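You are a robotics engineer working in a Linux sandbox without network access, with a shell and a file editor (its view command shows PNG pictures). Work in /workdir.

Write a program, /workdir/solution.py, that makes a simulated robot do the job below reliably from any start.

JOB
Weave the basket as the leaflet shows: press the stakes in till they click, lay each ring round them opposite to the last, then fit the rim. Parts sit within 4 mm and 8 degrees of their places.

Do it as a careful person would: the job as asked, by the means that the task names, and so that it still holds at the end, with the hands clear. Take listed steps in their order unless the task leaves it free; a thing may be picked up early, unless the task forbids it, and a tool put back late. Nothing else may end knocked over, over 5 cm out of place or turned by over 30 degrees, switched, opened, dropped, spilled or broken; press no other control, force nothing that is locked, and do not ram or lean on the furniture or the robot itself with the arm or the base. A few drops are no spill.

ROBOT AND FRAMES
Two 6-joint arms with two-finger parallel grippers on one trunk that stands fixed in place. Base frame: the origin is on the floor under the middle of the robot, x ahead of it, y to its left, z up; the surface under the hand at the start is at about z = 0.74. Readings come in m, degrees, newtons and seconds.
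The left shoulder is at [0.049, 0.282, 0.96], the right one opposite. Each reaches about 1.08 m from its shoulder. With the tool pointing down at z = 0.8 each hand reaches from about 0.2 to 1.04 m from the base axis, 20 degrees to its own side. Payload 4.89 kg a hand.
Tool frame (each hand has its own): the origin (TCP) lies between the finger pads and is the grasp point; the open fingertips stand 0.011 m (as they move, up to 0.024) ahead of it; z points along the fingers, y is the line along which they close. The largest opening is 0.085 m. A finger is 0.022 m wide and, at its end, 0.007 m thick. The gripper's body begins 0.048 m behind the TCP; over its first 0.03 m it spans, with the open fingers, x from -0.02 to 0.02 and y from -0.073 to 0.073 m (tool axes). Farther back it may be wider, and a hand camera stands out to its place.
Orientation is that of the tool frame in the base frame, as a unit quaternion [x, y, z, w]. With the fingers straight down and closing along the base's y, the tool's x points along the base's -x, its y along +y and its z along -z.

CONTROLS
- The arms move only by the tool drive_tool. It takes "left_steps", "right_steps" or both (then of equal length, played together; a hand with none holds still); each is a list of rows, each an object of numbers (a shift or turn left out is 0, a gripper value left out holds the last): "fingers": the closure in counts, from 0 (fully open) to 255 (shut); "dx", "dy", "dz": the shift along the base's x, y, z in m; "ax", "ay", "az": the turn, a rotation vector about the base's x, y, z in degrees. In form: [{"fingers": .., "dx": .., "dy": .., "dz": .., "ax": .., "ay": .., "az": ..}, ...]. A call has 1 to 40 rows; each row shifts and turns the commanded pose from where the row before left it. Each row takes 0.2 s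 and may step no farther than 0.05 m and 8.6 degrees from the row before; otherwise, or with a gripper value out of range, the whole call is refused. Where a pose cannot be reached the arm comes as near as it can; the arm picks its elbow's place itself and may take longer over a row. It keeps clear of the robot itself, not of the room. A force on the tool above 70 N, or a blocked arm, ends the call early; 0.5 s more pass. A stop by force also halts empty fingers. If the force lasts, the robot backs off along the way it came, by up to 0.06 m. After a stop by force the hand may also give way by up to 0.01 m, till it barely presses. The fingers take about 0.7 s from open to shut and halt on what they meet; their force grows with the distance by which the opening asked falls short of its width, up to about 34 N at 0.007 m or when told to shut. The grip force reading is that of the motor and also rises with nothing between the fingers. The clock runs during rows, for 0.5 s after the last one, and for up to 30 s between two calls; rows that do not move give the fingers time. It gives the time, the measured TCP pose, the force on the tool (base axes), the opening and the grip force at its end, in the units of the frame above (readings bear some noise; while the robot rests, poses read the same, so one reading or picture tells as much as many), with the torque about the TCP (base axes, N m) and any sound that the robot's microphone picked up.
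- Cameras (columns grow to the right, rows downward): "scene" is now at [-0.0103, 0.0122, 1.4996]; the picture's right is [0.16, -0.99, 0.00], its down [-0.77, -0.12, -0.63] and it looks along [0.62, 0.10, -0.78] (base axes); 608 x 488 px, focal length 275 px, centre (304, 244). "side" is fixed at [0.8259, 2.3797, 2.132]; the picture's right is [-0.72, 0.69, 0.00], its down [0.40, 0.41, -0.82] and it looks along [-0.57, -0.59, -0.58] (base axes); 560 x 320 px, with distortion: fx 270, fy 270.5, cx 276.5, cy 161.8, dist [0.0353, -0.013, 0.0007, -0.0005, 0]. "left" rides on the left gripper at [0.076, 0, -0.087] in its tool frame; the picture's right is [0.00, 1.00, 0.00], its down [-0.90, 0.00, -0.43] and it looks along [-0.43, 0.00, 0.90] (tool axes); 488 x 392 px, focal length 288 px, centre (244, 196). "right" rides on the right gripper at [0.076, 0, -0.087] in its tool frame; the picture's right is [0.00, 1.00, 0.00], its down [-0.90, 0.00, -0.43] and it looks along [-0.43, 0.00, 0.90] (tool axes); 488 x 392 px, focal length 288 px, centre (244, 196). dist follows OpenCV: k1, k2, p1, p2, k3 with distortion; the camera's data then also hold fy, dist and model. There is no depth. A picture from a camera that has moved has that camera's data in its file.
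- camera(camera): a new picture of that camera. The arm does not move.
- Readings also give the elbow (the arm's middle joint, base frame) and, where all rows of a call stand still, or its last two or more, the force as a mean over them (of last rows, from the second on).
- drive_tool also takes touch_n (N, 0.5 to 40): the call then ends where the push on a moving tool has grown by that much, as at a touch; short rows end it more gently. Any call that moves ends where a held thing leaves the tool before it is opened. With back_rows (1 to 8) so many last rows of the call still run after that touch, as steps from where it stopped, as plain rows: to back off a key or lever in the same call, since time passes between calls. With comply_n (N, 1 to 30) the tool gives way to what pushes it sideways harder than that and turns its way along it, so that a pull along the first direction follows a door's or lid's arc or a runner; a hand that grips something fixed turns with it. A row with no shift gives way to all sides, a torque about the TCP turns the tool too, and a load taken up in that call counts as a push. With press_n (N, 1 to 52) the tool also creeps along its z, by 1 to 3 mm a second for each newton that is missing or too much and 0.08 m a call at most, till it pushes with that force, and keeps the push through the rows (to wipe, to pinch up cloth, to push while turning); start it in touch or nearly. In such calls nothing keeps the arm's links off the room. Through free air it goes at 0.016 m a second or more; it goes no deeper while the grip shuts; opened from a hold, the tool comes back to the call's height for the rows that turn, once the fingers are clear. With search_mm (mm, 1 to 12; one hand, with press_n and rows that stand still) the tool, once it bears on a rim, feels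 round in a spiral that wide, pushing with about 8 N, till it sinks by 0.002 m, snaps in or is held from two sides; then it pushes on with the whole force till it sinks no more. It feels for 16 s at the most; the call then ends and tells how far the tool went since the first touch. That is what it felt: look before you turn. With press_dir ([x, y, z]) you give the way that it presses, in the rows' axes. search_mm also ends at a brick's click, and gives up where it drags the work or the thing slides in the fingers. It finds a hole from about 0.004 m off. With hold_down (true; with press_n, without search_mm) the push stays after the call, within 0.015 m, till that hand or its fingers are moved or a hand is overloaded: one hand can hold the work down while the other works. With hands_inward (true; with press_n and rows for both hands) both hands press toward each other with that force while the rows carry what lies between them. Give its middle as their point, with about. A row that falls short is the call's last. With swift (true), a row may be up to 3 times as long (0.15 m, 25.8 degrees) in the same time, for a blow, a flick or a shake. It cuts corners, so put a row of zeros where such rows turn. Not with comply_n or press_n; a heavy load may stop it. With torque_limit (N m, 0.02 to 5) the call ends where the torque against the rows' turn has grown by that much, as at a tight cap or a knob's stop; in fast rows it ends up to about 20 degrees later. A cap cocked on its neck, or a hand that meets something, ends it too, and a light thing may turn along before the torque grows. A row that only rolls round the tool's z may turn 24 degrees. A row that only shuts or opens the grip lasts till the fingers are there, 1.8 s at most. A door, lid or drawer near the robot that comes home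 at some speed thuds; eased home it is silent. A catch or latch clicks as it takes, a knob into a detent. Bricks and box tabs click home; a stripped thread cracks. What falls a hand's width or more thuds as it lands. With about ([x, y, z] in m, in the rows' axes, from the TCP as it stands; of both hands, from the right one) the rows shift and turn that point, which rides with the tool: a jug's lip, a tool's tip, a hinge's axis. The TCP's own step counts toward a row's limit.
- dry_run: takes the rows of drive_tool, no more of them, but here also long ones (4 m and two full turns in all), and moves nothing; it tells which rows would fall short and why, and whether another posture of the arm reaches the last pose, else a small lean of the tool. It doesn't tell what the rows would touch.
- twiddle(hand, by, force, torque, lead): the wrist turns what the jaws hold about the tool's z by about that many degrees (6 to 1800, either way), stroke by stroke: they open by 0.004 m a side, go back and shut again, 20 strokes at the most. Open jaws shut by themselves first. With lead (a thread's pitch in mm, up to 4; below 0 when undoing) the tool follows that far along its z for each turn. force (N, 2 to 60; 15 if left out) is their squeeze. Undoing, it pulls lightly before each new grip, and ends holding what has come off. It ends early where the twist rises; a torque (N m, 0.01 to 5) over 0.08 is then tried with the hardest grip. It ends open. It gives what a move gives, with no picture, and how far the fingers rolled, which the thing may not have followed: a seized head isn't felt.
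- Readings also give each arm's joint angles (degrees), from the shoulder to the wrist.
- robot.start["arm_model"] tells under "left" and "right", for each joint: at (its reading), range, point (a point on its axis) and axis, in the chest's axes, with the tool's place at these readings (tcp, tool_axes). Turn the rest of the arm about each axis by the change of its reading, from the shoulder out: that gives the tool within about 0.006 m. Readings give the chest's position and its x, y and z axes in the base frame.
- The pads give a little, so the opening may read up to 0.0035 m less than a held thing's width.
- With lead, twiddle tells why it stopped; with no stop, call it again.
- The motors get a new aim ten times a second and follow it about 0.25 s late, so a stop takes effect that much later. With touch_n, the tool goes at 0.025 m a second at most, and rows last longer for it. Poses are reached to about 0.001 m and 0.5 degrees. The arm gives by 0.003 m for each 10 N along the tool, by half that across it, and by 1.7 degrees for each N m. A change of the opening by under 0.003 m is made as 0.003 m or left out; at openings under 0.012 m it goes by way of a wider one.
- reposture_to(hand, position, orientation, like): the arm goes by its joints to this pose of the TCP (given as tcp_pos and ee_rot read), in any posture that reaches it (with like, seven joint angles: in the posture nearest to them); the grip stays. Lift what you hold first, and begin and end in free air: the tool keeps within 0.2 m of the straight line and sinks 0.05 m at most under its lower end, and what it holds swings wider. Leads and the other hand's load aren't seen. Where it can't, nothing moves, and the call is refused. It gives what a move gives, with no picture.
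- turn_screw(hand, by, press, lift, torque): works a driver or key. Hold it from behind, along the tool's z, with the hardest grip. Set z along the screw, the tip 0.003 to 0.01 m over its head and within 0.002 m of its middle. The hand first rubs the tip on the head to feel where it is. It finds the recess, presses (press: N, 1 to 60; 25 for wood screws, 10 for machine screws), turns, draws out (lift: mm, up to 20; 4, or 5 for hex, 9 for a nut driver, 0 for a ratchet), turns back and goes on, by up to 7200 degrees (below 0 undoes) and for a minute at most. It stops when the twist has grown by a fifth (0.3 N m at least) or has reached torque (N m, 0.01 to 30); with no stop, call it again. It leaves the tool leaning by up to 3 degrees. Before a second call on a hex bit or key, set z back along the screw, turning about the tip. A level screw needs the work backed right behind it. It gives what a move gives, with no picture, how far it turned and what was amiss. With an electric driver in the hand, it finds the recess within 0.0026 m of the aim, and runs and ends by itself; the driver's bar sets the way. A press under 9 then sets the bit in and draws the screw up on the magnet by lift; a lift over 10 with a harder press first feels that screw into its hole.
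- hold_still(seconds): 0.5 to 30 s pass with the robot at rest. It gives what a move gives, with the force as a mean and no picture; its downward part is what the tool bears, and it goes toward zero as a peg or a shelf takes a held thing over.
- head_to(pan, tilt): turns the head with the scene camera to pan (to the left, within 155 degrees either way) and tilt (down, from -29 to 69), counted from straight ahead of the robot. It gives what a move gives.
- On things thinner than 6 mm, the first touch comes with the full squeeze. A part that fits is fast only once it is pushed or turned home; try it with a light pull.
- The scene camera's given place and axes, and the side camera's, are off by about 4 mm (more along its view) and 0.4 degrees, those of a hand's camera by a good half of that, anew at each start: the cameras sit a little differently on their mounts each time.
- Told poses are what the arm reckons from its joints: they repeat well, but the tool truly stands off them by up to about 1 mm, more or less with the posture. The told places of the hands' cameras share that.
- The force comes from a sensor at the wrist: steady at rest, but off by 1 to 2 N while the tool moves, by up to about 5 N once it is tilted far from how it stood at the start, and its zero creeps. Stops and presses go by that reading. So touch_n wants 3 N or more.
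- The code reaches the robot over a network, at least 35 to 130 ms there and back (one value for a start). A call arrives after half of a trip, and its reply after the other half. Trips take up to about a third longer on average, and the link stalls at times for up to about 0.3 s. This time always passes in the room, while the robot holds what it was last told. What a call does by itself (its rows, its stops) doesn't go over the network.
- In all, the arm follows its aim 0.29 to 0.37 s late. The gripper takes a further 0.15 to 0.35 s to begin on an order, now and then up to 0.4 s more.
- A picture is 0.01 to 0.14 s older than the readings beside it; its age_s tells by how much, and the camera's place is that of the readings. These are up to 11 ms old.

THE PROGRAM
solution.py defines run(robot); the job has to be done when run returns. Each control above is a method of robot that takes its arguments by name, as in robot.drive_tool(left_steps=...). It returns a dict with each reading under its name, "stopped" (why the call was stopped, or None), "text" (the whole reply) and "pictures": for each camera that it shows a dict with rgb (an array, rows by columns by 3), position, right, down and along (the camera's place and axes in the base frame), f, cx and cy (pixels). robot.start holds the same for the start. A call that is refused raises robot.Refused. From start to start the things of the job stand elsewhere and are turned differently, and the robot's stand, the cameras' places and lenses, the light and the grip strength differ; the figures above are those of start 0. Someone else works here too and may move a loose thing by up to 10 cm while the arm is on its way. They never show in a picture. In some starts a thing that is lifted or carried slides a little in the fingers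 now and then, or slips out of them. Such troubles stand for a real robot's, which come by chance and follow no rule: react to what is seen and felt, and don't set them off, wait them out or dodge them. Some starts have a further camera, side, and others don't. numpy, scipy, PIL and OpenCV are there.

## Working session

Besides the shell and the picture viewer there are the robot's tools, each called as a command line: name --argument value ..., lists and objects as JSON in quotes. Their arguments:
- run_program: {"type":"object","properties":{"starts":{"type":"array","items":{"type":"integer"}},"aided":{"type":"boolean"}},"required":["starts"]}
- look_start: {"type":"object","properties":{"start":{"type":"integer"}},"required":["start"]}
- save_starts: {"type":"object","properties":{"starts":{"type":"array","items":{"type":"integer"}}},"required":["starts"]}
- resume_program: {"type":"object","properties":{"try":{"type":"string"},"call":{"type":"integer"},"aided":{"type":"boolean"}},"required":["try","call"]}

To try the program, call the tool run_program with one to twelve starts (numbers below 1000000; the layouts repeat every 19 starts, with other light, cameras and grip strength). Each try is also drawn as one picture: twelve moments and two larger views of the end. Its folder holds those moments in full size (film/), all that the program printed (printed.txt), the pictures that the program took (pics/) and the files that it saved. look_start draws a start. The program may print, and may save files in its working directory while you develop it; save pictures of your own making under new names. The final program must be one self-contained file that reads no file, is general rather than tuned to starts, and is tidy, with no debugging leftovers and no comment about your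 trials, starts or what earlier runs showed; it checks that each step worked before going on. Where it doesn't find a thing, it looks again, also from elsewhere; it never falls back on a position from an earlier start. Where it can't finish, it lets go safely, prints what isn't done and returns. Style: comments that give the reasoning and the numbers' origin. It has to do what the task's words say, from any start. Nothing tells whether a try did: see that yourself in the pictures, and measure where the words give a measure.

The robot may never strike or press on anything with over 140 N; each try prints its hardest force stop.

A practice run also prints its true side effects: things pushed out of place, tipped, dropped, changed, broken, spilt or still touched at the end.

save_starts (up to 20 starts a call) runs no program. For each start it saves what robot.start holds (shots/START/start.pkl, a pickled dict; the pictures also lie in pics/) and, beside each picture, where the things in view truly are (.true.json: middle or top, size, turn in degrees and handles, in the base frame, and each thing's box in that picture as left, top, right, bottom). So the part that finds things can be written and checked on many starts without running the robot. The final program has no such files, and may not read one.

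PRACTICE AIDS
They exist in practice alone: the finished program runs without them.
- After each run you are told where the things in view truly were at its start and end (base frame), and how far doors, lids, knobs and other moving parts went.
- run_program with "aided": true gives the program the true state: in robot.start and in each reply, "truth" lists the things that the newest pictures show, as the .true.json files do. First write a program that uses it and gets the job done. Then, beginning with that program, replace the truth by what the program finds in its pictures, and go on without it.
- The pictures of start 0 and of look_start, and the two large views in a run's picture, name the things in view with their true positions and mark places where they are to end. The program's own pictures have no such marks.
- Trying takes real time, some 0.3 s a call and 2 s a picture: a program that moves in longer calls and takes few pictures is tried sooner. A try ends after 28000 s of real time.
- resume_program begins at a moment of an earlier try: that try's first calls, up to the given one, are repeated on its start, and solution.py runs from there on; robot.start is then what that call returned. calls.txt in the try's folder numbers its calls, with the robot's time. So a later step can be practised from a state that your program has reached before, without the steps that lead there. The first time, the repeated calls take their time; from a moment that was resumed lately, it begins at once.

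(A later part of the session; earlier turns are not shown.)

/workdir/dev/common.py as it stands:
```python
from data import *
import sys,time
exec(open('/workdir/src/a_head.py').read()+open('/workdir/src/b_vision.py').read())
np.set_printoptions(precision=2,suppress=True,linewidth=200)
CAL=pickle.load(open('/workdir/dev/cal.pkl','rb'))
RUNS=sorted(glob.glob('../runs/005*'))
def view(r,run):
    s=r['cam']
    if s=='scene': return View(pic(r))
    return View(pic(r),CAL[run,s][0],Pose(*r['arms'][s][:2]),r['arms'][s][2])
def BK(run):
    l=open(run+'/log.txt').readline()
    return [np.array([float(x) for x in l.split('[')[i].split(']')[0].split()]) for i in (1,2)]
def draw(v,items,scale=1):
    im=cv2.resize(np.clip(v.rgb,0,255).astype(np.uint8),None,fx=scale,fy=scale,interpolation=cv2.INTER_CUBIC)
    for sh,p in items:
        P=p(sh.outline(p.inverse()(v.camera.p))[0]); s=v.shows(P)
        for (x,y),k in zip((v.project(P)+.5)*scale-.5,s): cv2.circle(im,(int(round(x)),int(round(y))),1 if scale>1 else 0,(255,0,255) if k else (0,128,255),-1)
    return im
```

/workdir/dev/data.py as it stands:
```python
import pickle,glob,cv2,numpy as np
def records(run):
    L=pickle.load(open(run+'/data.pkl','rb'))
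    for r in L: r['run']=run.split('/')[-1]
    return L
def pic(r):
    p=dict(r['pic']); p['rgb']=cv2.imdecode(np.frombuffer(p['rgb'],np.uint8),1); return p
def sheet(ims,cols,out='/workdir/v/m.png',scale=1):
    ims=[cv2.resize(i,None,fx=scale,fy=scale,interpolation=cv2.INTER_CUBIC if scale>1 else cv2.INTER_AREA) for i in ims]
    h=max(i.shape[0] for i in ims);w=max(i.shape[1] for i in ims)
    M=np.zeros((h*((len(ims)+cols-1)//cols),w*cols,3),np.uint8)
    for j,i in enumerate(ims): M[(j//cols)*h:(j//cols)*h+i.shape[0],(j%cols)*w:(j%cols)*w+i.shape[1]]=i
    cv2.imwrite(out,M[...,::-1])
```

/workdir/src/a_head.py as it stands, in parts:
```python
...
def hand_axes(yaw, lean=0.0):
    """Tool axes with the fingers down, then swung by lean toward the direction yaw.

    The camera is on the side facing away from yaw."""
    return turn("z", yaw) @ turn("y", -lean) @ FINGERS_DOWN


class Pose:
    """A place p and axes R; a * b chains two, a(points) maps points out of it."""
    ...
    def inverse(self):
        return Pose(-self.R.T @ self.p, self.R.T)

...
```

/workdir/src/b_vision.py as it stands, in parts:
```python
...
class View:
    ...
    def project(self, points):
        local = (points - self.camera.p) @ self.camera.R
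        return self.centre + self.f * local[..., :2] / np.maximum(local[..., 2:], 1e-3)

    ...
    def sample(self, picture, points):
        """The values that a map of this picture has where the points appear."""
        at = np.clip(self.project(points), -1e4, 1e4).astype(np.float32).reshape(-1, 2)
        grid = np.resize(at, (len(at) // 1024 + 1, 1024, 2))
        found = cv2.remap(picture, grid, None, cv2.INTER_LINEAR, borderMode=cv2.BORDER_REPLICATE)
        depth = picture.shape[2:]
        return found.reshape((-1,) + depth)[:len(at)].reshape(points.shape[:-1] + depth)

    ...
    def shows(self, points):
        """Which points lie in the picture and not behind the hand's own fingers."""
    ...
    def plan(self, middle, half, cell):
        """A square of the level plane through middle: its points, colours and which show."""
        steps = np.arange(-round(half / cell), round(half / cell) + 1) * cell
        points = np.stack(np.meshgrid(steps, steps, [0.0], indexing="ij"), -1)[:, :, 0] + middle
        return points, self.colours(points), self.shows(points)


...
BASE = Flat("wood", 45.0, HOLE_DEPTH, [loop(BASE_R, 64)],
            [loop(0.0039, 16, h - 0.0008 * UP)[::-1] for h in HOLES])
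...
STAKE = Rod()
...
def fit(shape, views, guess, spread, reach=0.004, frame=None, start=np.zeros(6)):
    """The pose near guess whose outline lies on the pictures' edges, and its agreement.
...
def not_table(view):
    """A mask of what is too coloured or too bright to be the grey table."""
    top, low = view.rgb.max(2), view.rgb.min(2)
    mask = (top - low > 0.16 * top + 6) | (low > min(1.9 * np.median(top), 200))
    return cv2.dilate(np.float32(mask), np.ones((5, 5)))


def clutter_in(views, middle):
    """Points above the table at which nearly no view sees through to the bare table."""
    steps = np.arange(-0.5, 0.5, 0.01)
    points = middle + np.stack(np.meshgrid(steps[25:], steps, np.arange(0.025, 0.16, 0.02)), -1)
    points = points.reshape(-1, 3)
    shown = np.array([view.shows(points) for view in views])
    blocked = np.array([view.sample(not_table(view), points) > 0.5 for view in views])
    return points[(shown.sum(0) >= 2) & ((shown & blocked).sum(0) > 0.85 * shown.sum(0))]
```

View /workdir/v/m.png

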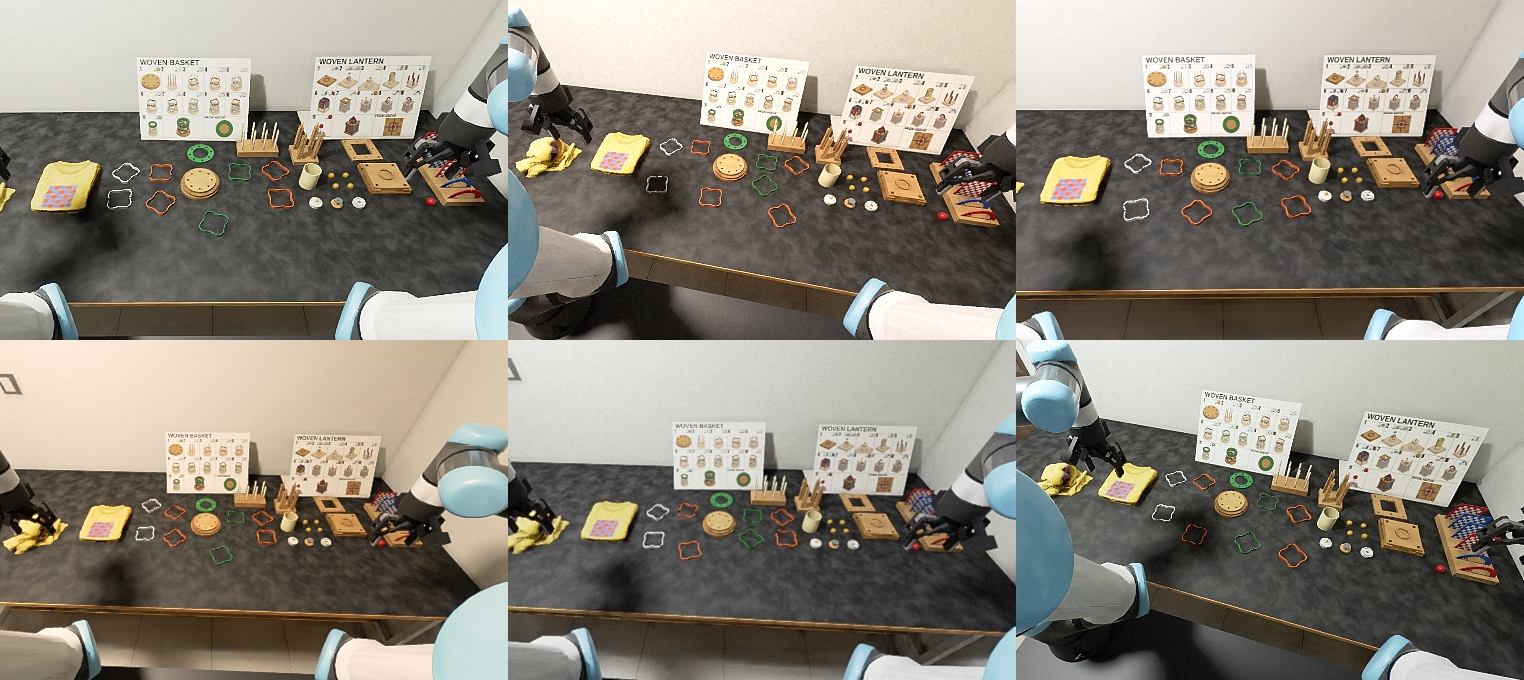

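View /workdir/v/z.png

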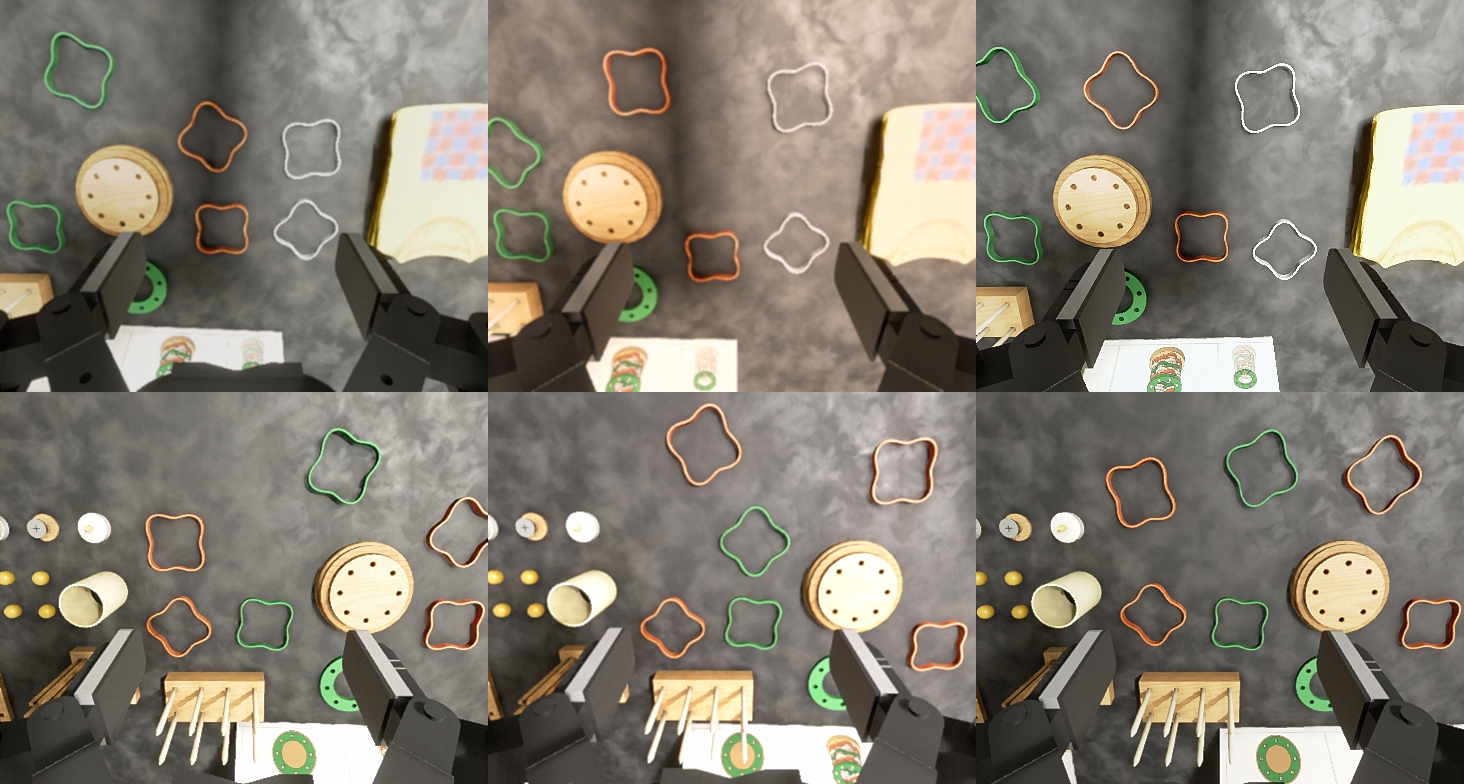

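```bash
cd /workdir && python - <<'E'
s=open('src/b_vision.py').read()
i=s.index('def clutter_in')
s=s[:i]+'''def clutter_in(views, middle):
    """Points inside whatever stands on the table around the table point middle.

    Each column rises until some view sees through it to the bare table."""
    steps = np.arange(-0.55, 0.55, 0.008)
    points = middle + np.stack(np.meshgrid(steps[35:-20], steps, np.arange(0, 0.3, 0.012)), -1)
    seen, solid = np.zeros(points.shape[:-1]), np.ones(points.shape[:-1], bool)
    for view in views:
        shown = view.shows(points)
        seen += shown
        solid &= ~shown | (view.sample(not_table(view), points) > 0.5)
    return points[np.logical_and.accumulate(solid, 2) & (seen[:, :, :1] >= 2)]


'''
open('src/b_vision.py','w').write(s)
E
cd dev && cat > t_clut.py <<'E'
from common import *
cl=[]
for run in RUNS:
    B,K=BK(run); L=records(run)
    V=[view(r,run) for r in L if r['tag'] in('scene','over','block','cal')]
    t=time.time(); C=clutter_in(V,B-[0,0,.028]); print(len(C),time.time()-t)
    im=np.clip(V[0].plan(B-[0,0,.028],.55,.0025)[1],0,255).astype(np.uint8).copy()
    for p in C[np.argsort(C[:,2])]:
        h=(p[2]-.74); c=(0,0,255) if h<.02 else (0,255,255) if h<.04 else (0,255,0) if h<.065 else (255,255,0) if h<.1 else (255,0,0) if h<.2 else (255,0,255)
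        cv2.circle(im,(int((p[1]-B[1]+.55)/.0025),int((p[0]-B[0]+.55)/.0025)),1,c,-1)
    cl.append(im[::-1,::-1][50:340])
sheet(cl,3,scale=1.2)
E
python t_clut.py
cat > t_stake2.py <<'E'
from common import *
rng=np.random.default_rng(0)
for run in RUNS:
    B,K=BK(run); L=records(run); E=[];F=[]
    for r in L:
        if r['tag']=='stake_lo':
            v=view(r,run); g=v.tool*Pose([0,0,.1],hand_axes(0,15)).inverse(); fr=v.tool*Pose([.003,0,.012])
            p,s=fit(STAKE,[v],g,(.001,.0005,.0005,.5,2,.1),.003,fr)
            o=rng.uniform(-1,1)
            M=[fit(STAKE,[v],g,(.001,.0005,.0005,.5,6,.1),.003,fr,np.array([0,0,0,0,a+o,0.])) for a in np.arange(-10,11,2)]
            q,t=max(M,key=lambda m:m[1]); w=max(m[1] for m in M if np.linalg.norm(m[0].p-p.p)>.002)
            E.append((round(np.linalg.norm(q.p-p.p)*1000,1),int(100*t),int(100*w)))
            b,bq=fit(BASE,[v],Pose(CAL[run,'right'][1]),(.0007,.0007,1e-5,.01,.01,.3),.002); F.append([*(b.p-B)[:2]*1000,b.yaw,bq])
    print(run[-7:],[tuple(map(float,e)) for e in E]); F=np.array(F); print('   base cal',(CAL[run,'right'][1]-B)*1000,'refit',F.mean(0),F.std(0),F[:,3].min())
E
python t_stake2.py
```

```text
19605 0.9669764041900635
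31054 0.8404417037963867
35808 0.8023416996002197
34812 0.8282818794250488
31012 0.833824872970581
37665 0.8283967971801758
_start1 [(0.2, 84.0, 82.0), (0.0, 91.0, 87.0), (5.8, 79.0, 79.0), (0.1, 92.0, 90.0), (6.9, 60.0, 60.0), (0.0, 92.0, 89.0), (0.0, 64.0, 62.0), (0.1, 85.0, 81.0)]
   base cal [ 0.33  0.31 -0.26] refit [-0.09  0.3  -0.1   0.79] [0.25 0.31 0.16 0.08] 0.699762287240013
start13 [(0.0, 85.0, 85.0), (0.0, 86.0, 84.0), (0.0, 74.0, 66.0), (0.0, 87.0, 87.0), (6.2, 53.0, 53.0), (0.0, 85.0, 83.0), (5.0, 55.0, 55.0), (0.0, 85.0, 81.0)]
   base cal [0.11 0.92 0.75] refit [-0.3   0.63 -0.01  0.77] [0.24 0.34 0.25 0.07] 0.6796250895422201
start14 [(5.0, 86.0, 86.0), (0.0, 92.0, 88.0), (0.0, 82.0, 77.0), (0.0, 92.0, 89.0), (0.0, 70.0, 69.0), (0.2, 94.0, 92.0), (0.0, 67.0, 65.0), (0.0, 93.0, 88.0)]
   base cal [-0.46  0.7  -0.95] refit [-0.32  0.27  0.14  0.8 ] [0.26 0.2  0.17 0.08] 0.6991787366523533
_start5 [(0.0, 78.0, 78.0), (4.8, 81.0, 81.0), (0.0, 75.0, 73.0), (0.0, 86.0, 85.0), (0.0, 58.0, 57.0), (0.0, 85.0, 84.0), (0.2, 49.0, 47.0), (0.0, 86.0, 83.0)]
   base cal [ 0.04  1.43 -0.12] refit [ 0.01  0.89 -0.04  0.75] [0.26 0.26 0.31 0.07] 0.6744153119091715
_start7 [(0.0, 86.0, 83.0), (0.1, 83.0, 81.0), (0.0, 92.0, 86.0), (0.0, 64.0, 61.0), (0.0, 92.0, 90.0), (5.5, 64.0, 64.0), (0.0, 85.0, 82.0)]
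   base cal [-0.1   0.88  0.32] refit [-0.05  0.58 -0.02  0.81] [0.27 0.3  0.05 0.09] 0.7009598118786246
_start8 [(0.2, 89.0, 88.0), (0.0, 82.0, 78.0), (5.0, 86.0, 86.0), (0.0, 82.0, 80.0), (0.8, 78.0, 75.0), (0.0, 78.0, 76.0), (4.7, 63.0, 63.0), (0.0, 77.0, 75.0)]
   base cal [ 0.01  0.86 -0.03] refit [-0.04  0.55  0.13  0.77] [0.28 0.42 0.3  0.09] 0.658733413197095
```

View /workdir/v/m.png

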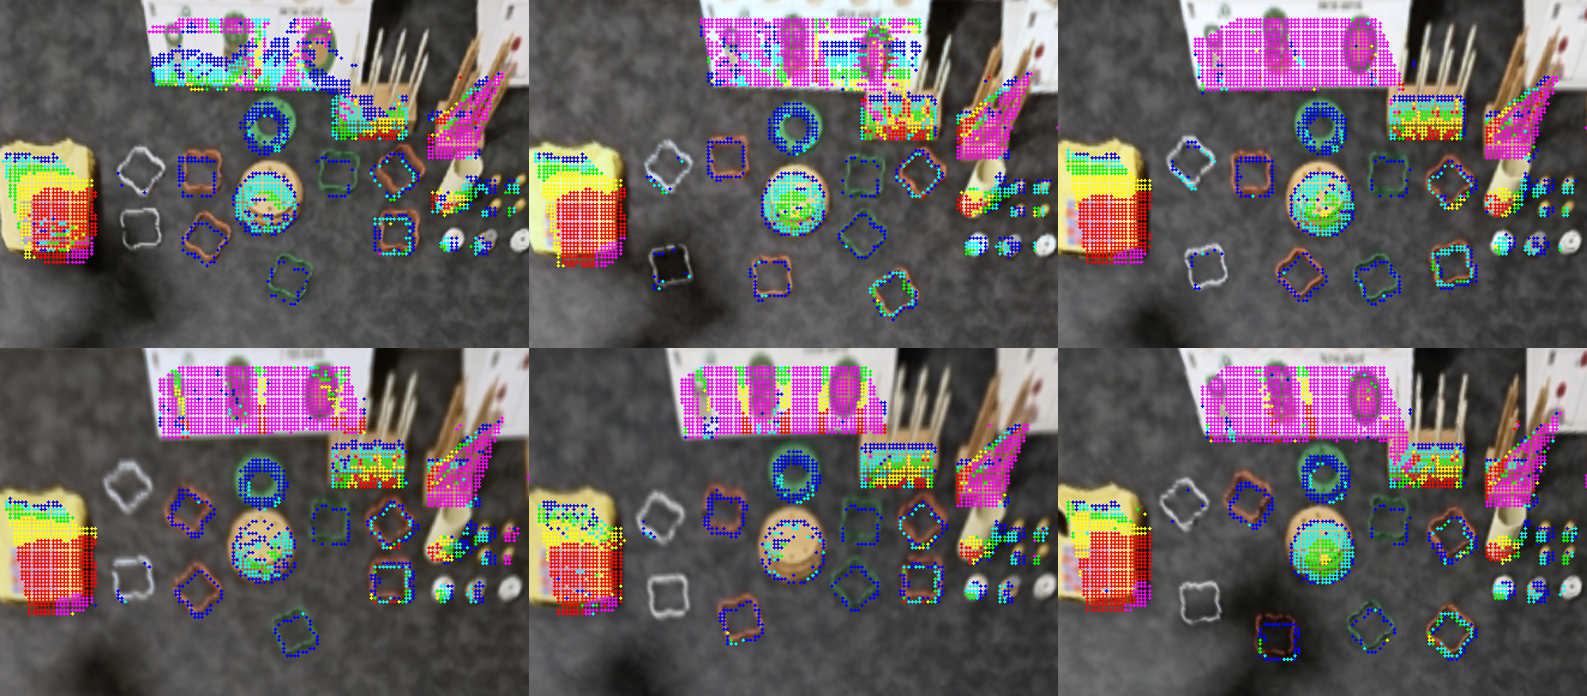

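```bash
cd /workdir && python - <<'E'
s=open('src/b_vision.py').read()
s=s.replace('''    return cv2.dilate(np.float32(mask), np.ones((5, 5)))
''','''    mask = cv2.dilate(np.uint8(mask), np.ones((5, 5)))
    # A small grey patch enclosed by a thing, like the mouth of a cup, belongs to it.
    _, patches, sizes, _ = cv2.connectedComponentsWithStats(1 - mask)
    return np.float32((mask > 0) | (sizes[patches, cv2.CC_STAT_AREA] < 2500))
''')
open('src/b_vision.py','w').write(s)
E
cd dev && sed -i "s/in('scene','over','block','cal')/in('scene','over','block')/" t_clut.py && python t_clut.py >/dev/null
cat > t_stake2.py <<'E'
from common import *
rng=np.random.default_rng(0); ims=[]
for run in RUNS:
    B,K=BK(run); L=records(run); E=[];F=[]
    for r in L:
        if r['tag']=='stake_lo':
            v=view(r,run); g=v.tool*Pose([0,0,.1],hand_axes(0,15)).inverse(); fr=v.tool*Pose([.003,0,.012])
            p,s=fit(STAKE,[v],g,(.001,.0005,.0005,.5,2,.1),.003,fr)
            o=rng.uniform(-1,1)
            M=[fit(STAKE,[v],g,(.001,.0005,.0005,.5,6,.1),.003,fr,np.array([0,0,0,0,a+o,0.])) for a in np.arange(-10,11,2)]
            def ln(q):
                P=q(STAKE.body); P=v.project(P[v.shows(P)]); return np.linalg.norm(np.ptp(P,axis=0))
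            M=[(q,t*np.sqrt(ln(q)/ln(p))) for q,t in M]
            q,t=max(M,key=lambda m:m[1]); w=max(m[1] for m in M if np.linalg.norm(m[0].p-p.p)>.002)
            E.append((round(g.inverse()(q.p)[0]*1000-g.inverse()(p.p)[0]*1000,1),int(100*t),int(100*w)))
            if len(E) in (1,3,5,7): ims.append(draw(v,[],3)[330:790,660:810])
    print(run[-7:],ln(p),[tuple(map(float,e)) for e in E])
sheet(ims,12,'/workdir/v/z.png',.85)
E
python t_stake2.py
```

```text
_start1 164.43954688686688 [(0.1, 84.0, 82.0), (0.0, 91.0, 91.0), (-5.8, 81.0, 81.0), (-6.4, 92.0, 92.0), (-6.9, 62.0, 62.0), (-0.0, 92.0, 91.0), (0.0, 64.0, 63.0), (0.1, 85.0, 83.0)]
start13 164.96890235681997 [(-0.0, 85.0, 85.0), (-5.5, 86.0, 86.0), (0.0, 74.0, 66.0), (-5.5, 89.0, 89.0), (-6.2, 55.0, 55.0), (0.0, 85.0, 81.0), (-5.0, 56.0, 56.0), (-0.0, 85.0, 83.0)]
start14 169.19632305059184 [(-5.0, 88.0, 88.0), (0.0, 92.0, 88.0), (-0.0, 82.0, 78.0), (-0.0, 92.0, 91.0), (-6.5, 71.0, 71.0), (-0.0, 94.0, 94.0), (-0.0, 67.0, 66.0), (-0.0, 93.0, 90.0)]
_start5 166.25498565748276 [(-0.0, 78.0, 77.0), (-4.8, 83.0, 83.0), (-0.0, 75.0, 74.0), (-4.9, 87.0, 87.0), (-4.2, 59.0, 59.0), (-5.2, 85.0, 85.0), (0.1, 49.0, 48.0), (-0.0, 86.0, 84.0)]
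_start7 170.5683395374772 [(-0.0, 86.0, 84.0), (-4.7, 83.0, 83.0), (0.0, 92.0, 85.0), (-6.5, 64.0, 64.0), (-0.0, 92.0, 91.0), (-5.5, 66.0, 66.0), (-0.0, 85.0, 85.0)]
_start8 176.33425789109683 [(0.1, 89.0, 86.0), (-0.0, 82.0, 80.0), (-5.0, 87.0, 87.0), (-0.0, 82.0, 80.0), (0.4, 77.0, 77.0), (0.0, 78.0, 77.0), (-4.7, 64.0, 64.0), (-0.0, 77.0, 77.0)]
```

View /workdir/v/m.png

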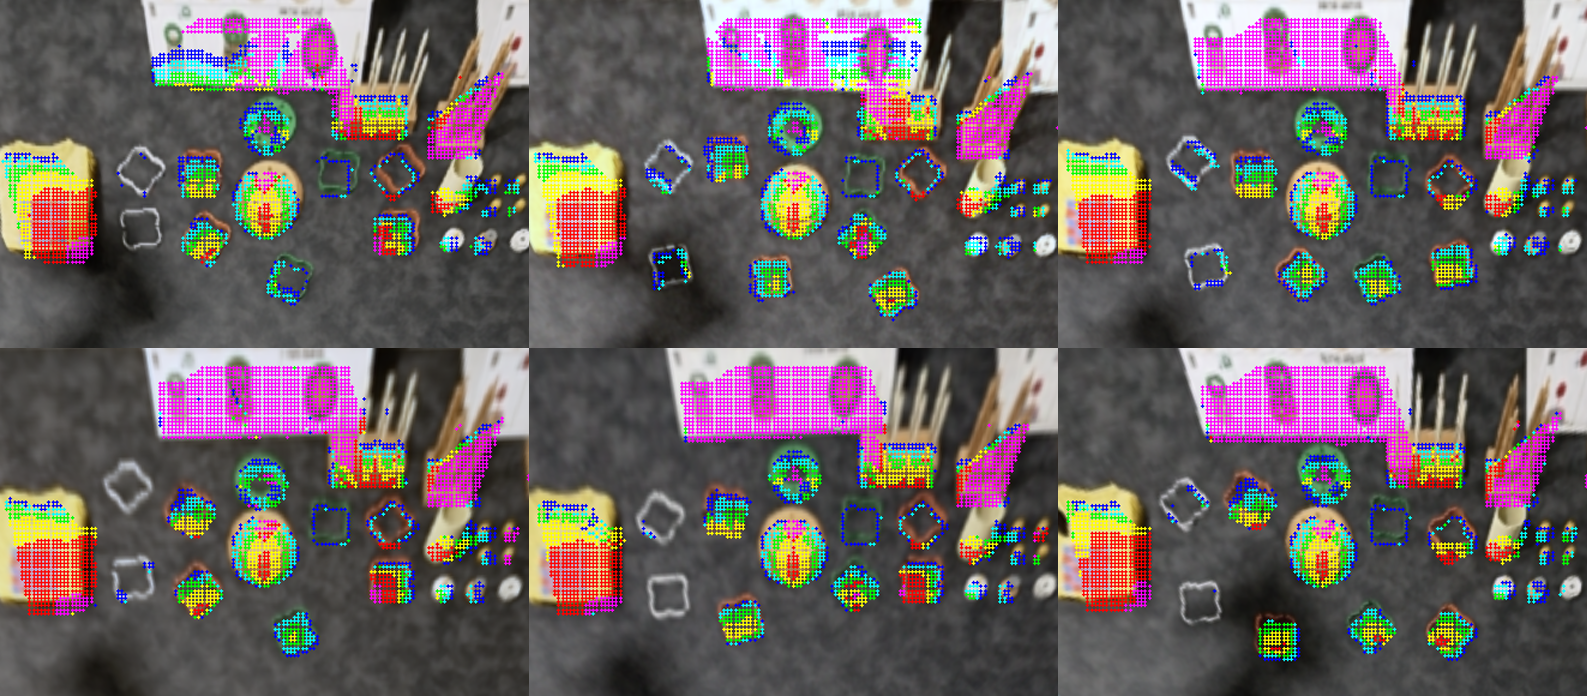

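View /workdir/v/z.png

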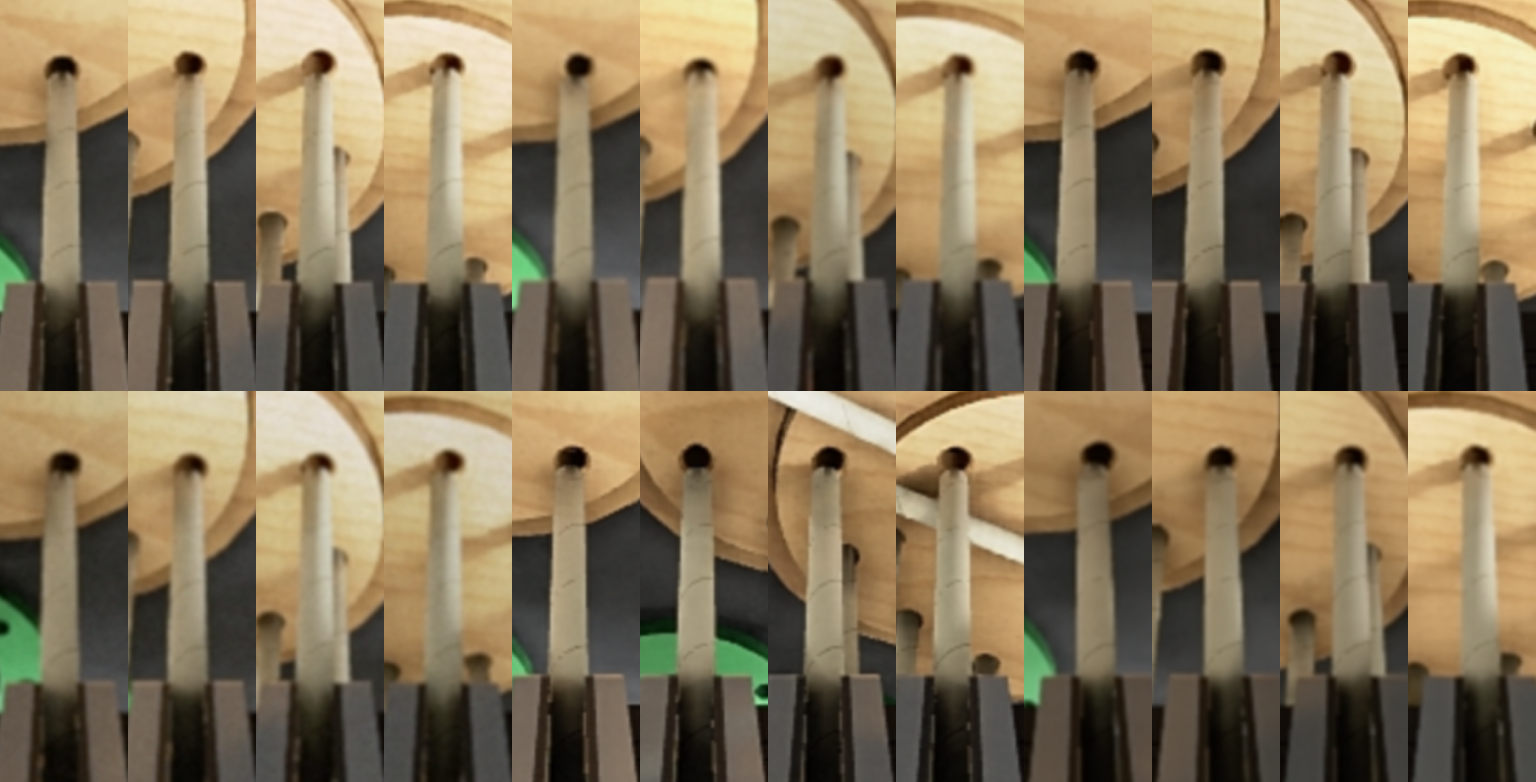

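```bash
cd /workdir/dev && cat > t_mask.py <<'E'
from common import *
ims=[]
for run in RUNS[:4]:
    B,K=BK(run); L=records(run)
    for r in L:
      if r['tag'] in('scene','over','block') and r['cam']!='left':
        v=view(r,run); im=np.clip(v.rgb,0,255).astype(np.uint8); m=not_table(v)
        e=cv2.morphologyEx(np.uint8(m),cv2.MORPH_GRADIENT,np.ones((2,2)))>0; im[e]=(255,0,255); ims.append(im[:392,:488])
sheet(ims,4,scale=.75)
E
python t_mask.py
sed -i 's/M=\[(q,t\*np.sqrt(ln(q)\/ln(p))) for q,t in M\]/br=lambda q:(lambda b:b[0]\/np.median(b[:8]))(v.colours(q(STAKE.face)).mean(1)); M=[(q,t*np.sqrt(ln(q)\/ln(p))*min(1,br(q)\/.75)) for q,t in M]/' t_stake2.py && python t_stake2.py
```

```text
_start1 164.43954688686688 [(0.1, 84.0, 80.0), (0.0, 91.0, 84.0), (-0.0, 76.0, 71.0), (0.1, 92.0, 84.0), (-0.0, 58.0, 54.0), (-0.0, 92.0, 83.0), (0.0, 64.0, 55.0), (0.1, 85.0, 66.0)]
start13 164.96890235681997 [(-0.0, 85.0, 84.0), (0.0, 86.0, 81.0), (0.0, 74.0, 65.0), (-0.0, 87.0, 80.0), (0.0, 52.0, 47.0), (0.0, 85.0, 81.0), (-0.0, 55.0, 52.0), (-0.0, 85.0, 66.0)]
start14 169.19632305059184 [(-0.0, 85.0, 84.0), (0.0, 89.0, 88.0), (-0.0, 82.0, 76.0), (-0.0, 89.0, 88.0), (0.0, 70.0, 65.0), (-0.0, 94.0, 89.0), (-0.0, 67.0, 59.0), (-0.0, 93.0, 76.0)]
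_start5 166.25498565748276 [(-0.0, 78.0, 77.0), (0.0, 78.0, 76.0), (-0.0, 75.0, 67.0), (0.0, 86.0, 79.0), (0.0, 58.0, 52.0), (-0.0, 85.0, 77.0), (0.1, 49.0, 43.0), (-0.0, 86.0, 68.0)]
_start7 170.5683395374772 [(-0.0, 86.0, 81.0), (0.1, 83.0, 72.0), (0.0, 86.0, 85.0), (0.0, 64.0, 57.0), (-0.0, 92.0, 85.0), (-0.0, 62.0, 55.0), (-0.0, 85.0, 76.0)]
_start8 176.33425789109683 [(0.1, 89.0, 86.0), (-0.0, 82.0, 75.0), (-0.0, 85.0, 80.0), (-0.0, 82.0, 79.0), (0.4, 77.0, 69.0), (0.0, 78.0, 72.0), (-0.1, 59.0, 53.0), (-0.0, 77.0, 71.0)]
```

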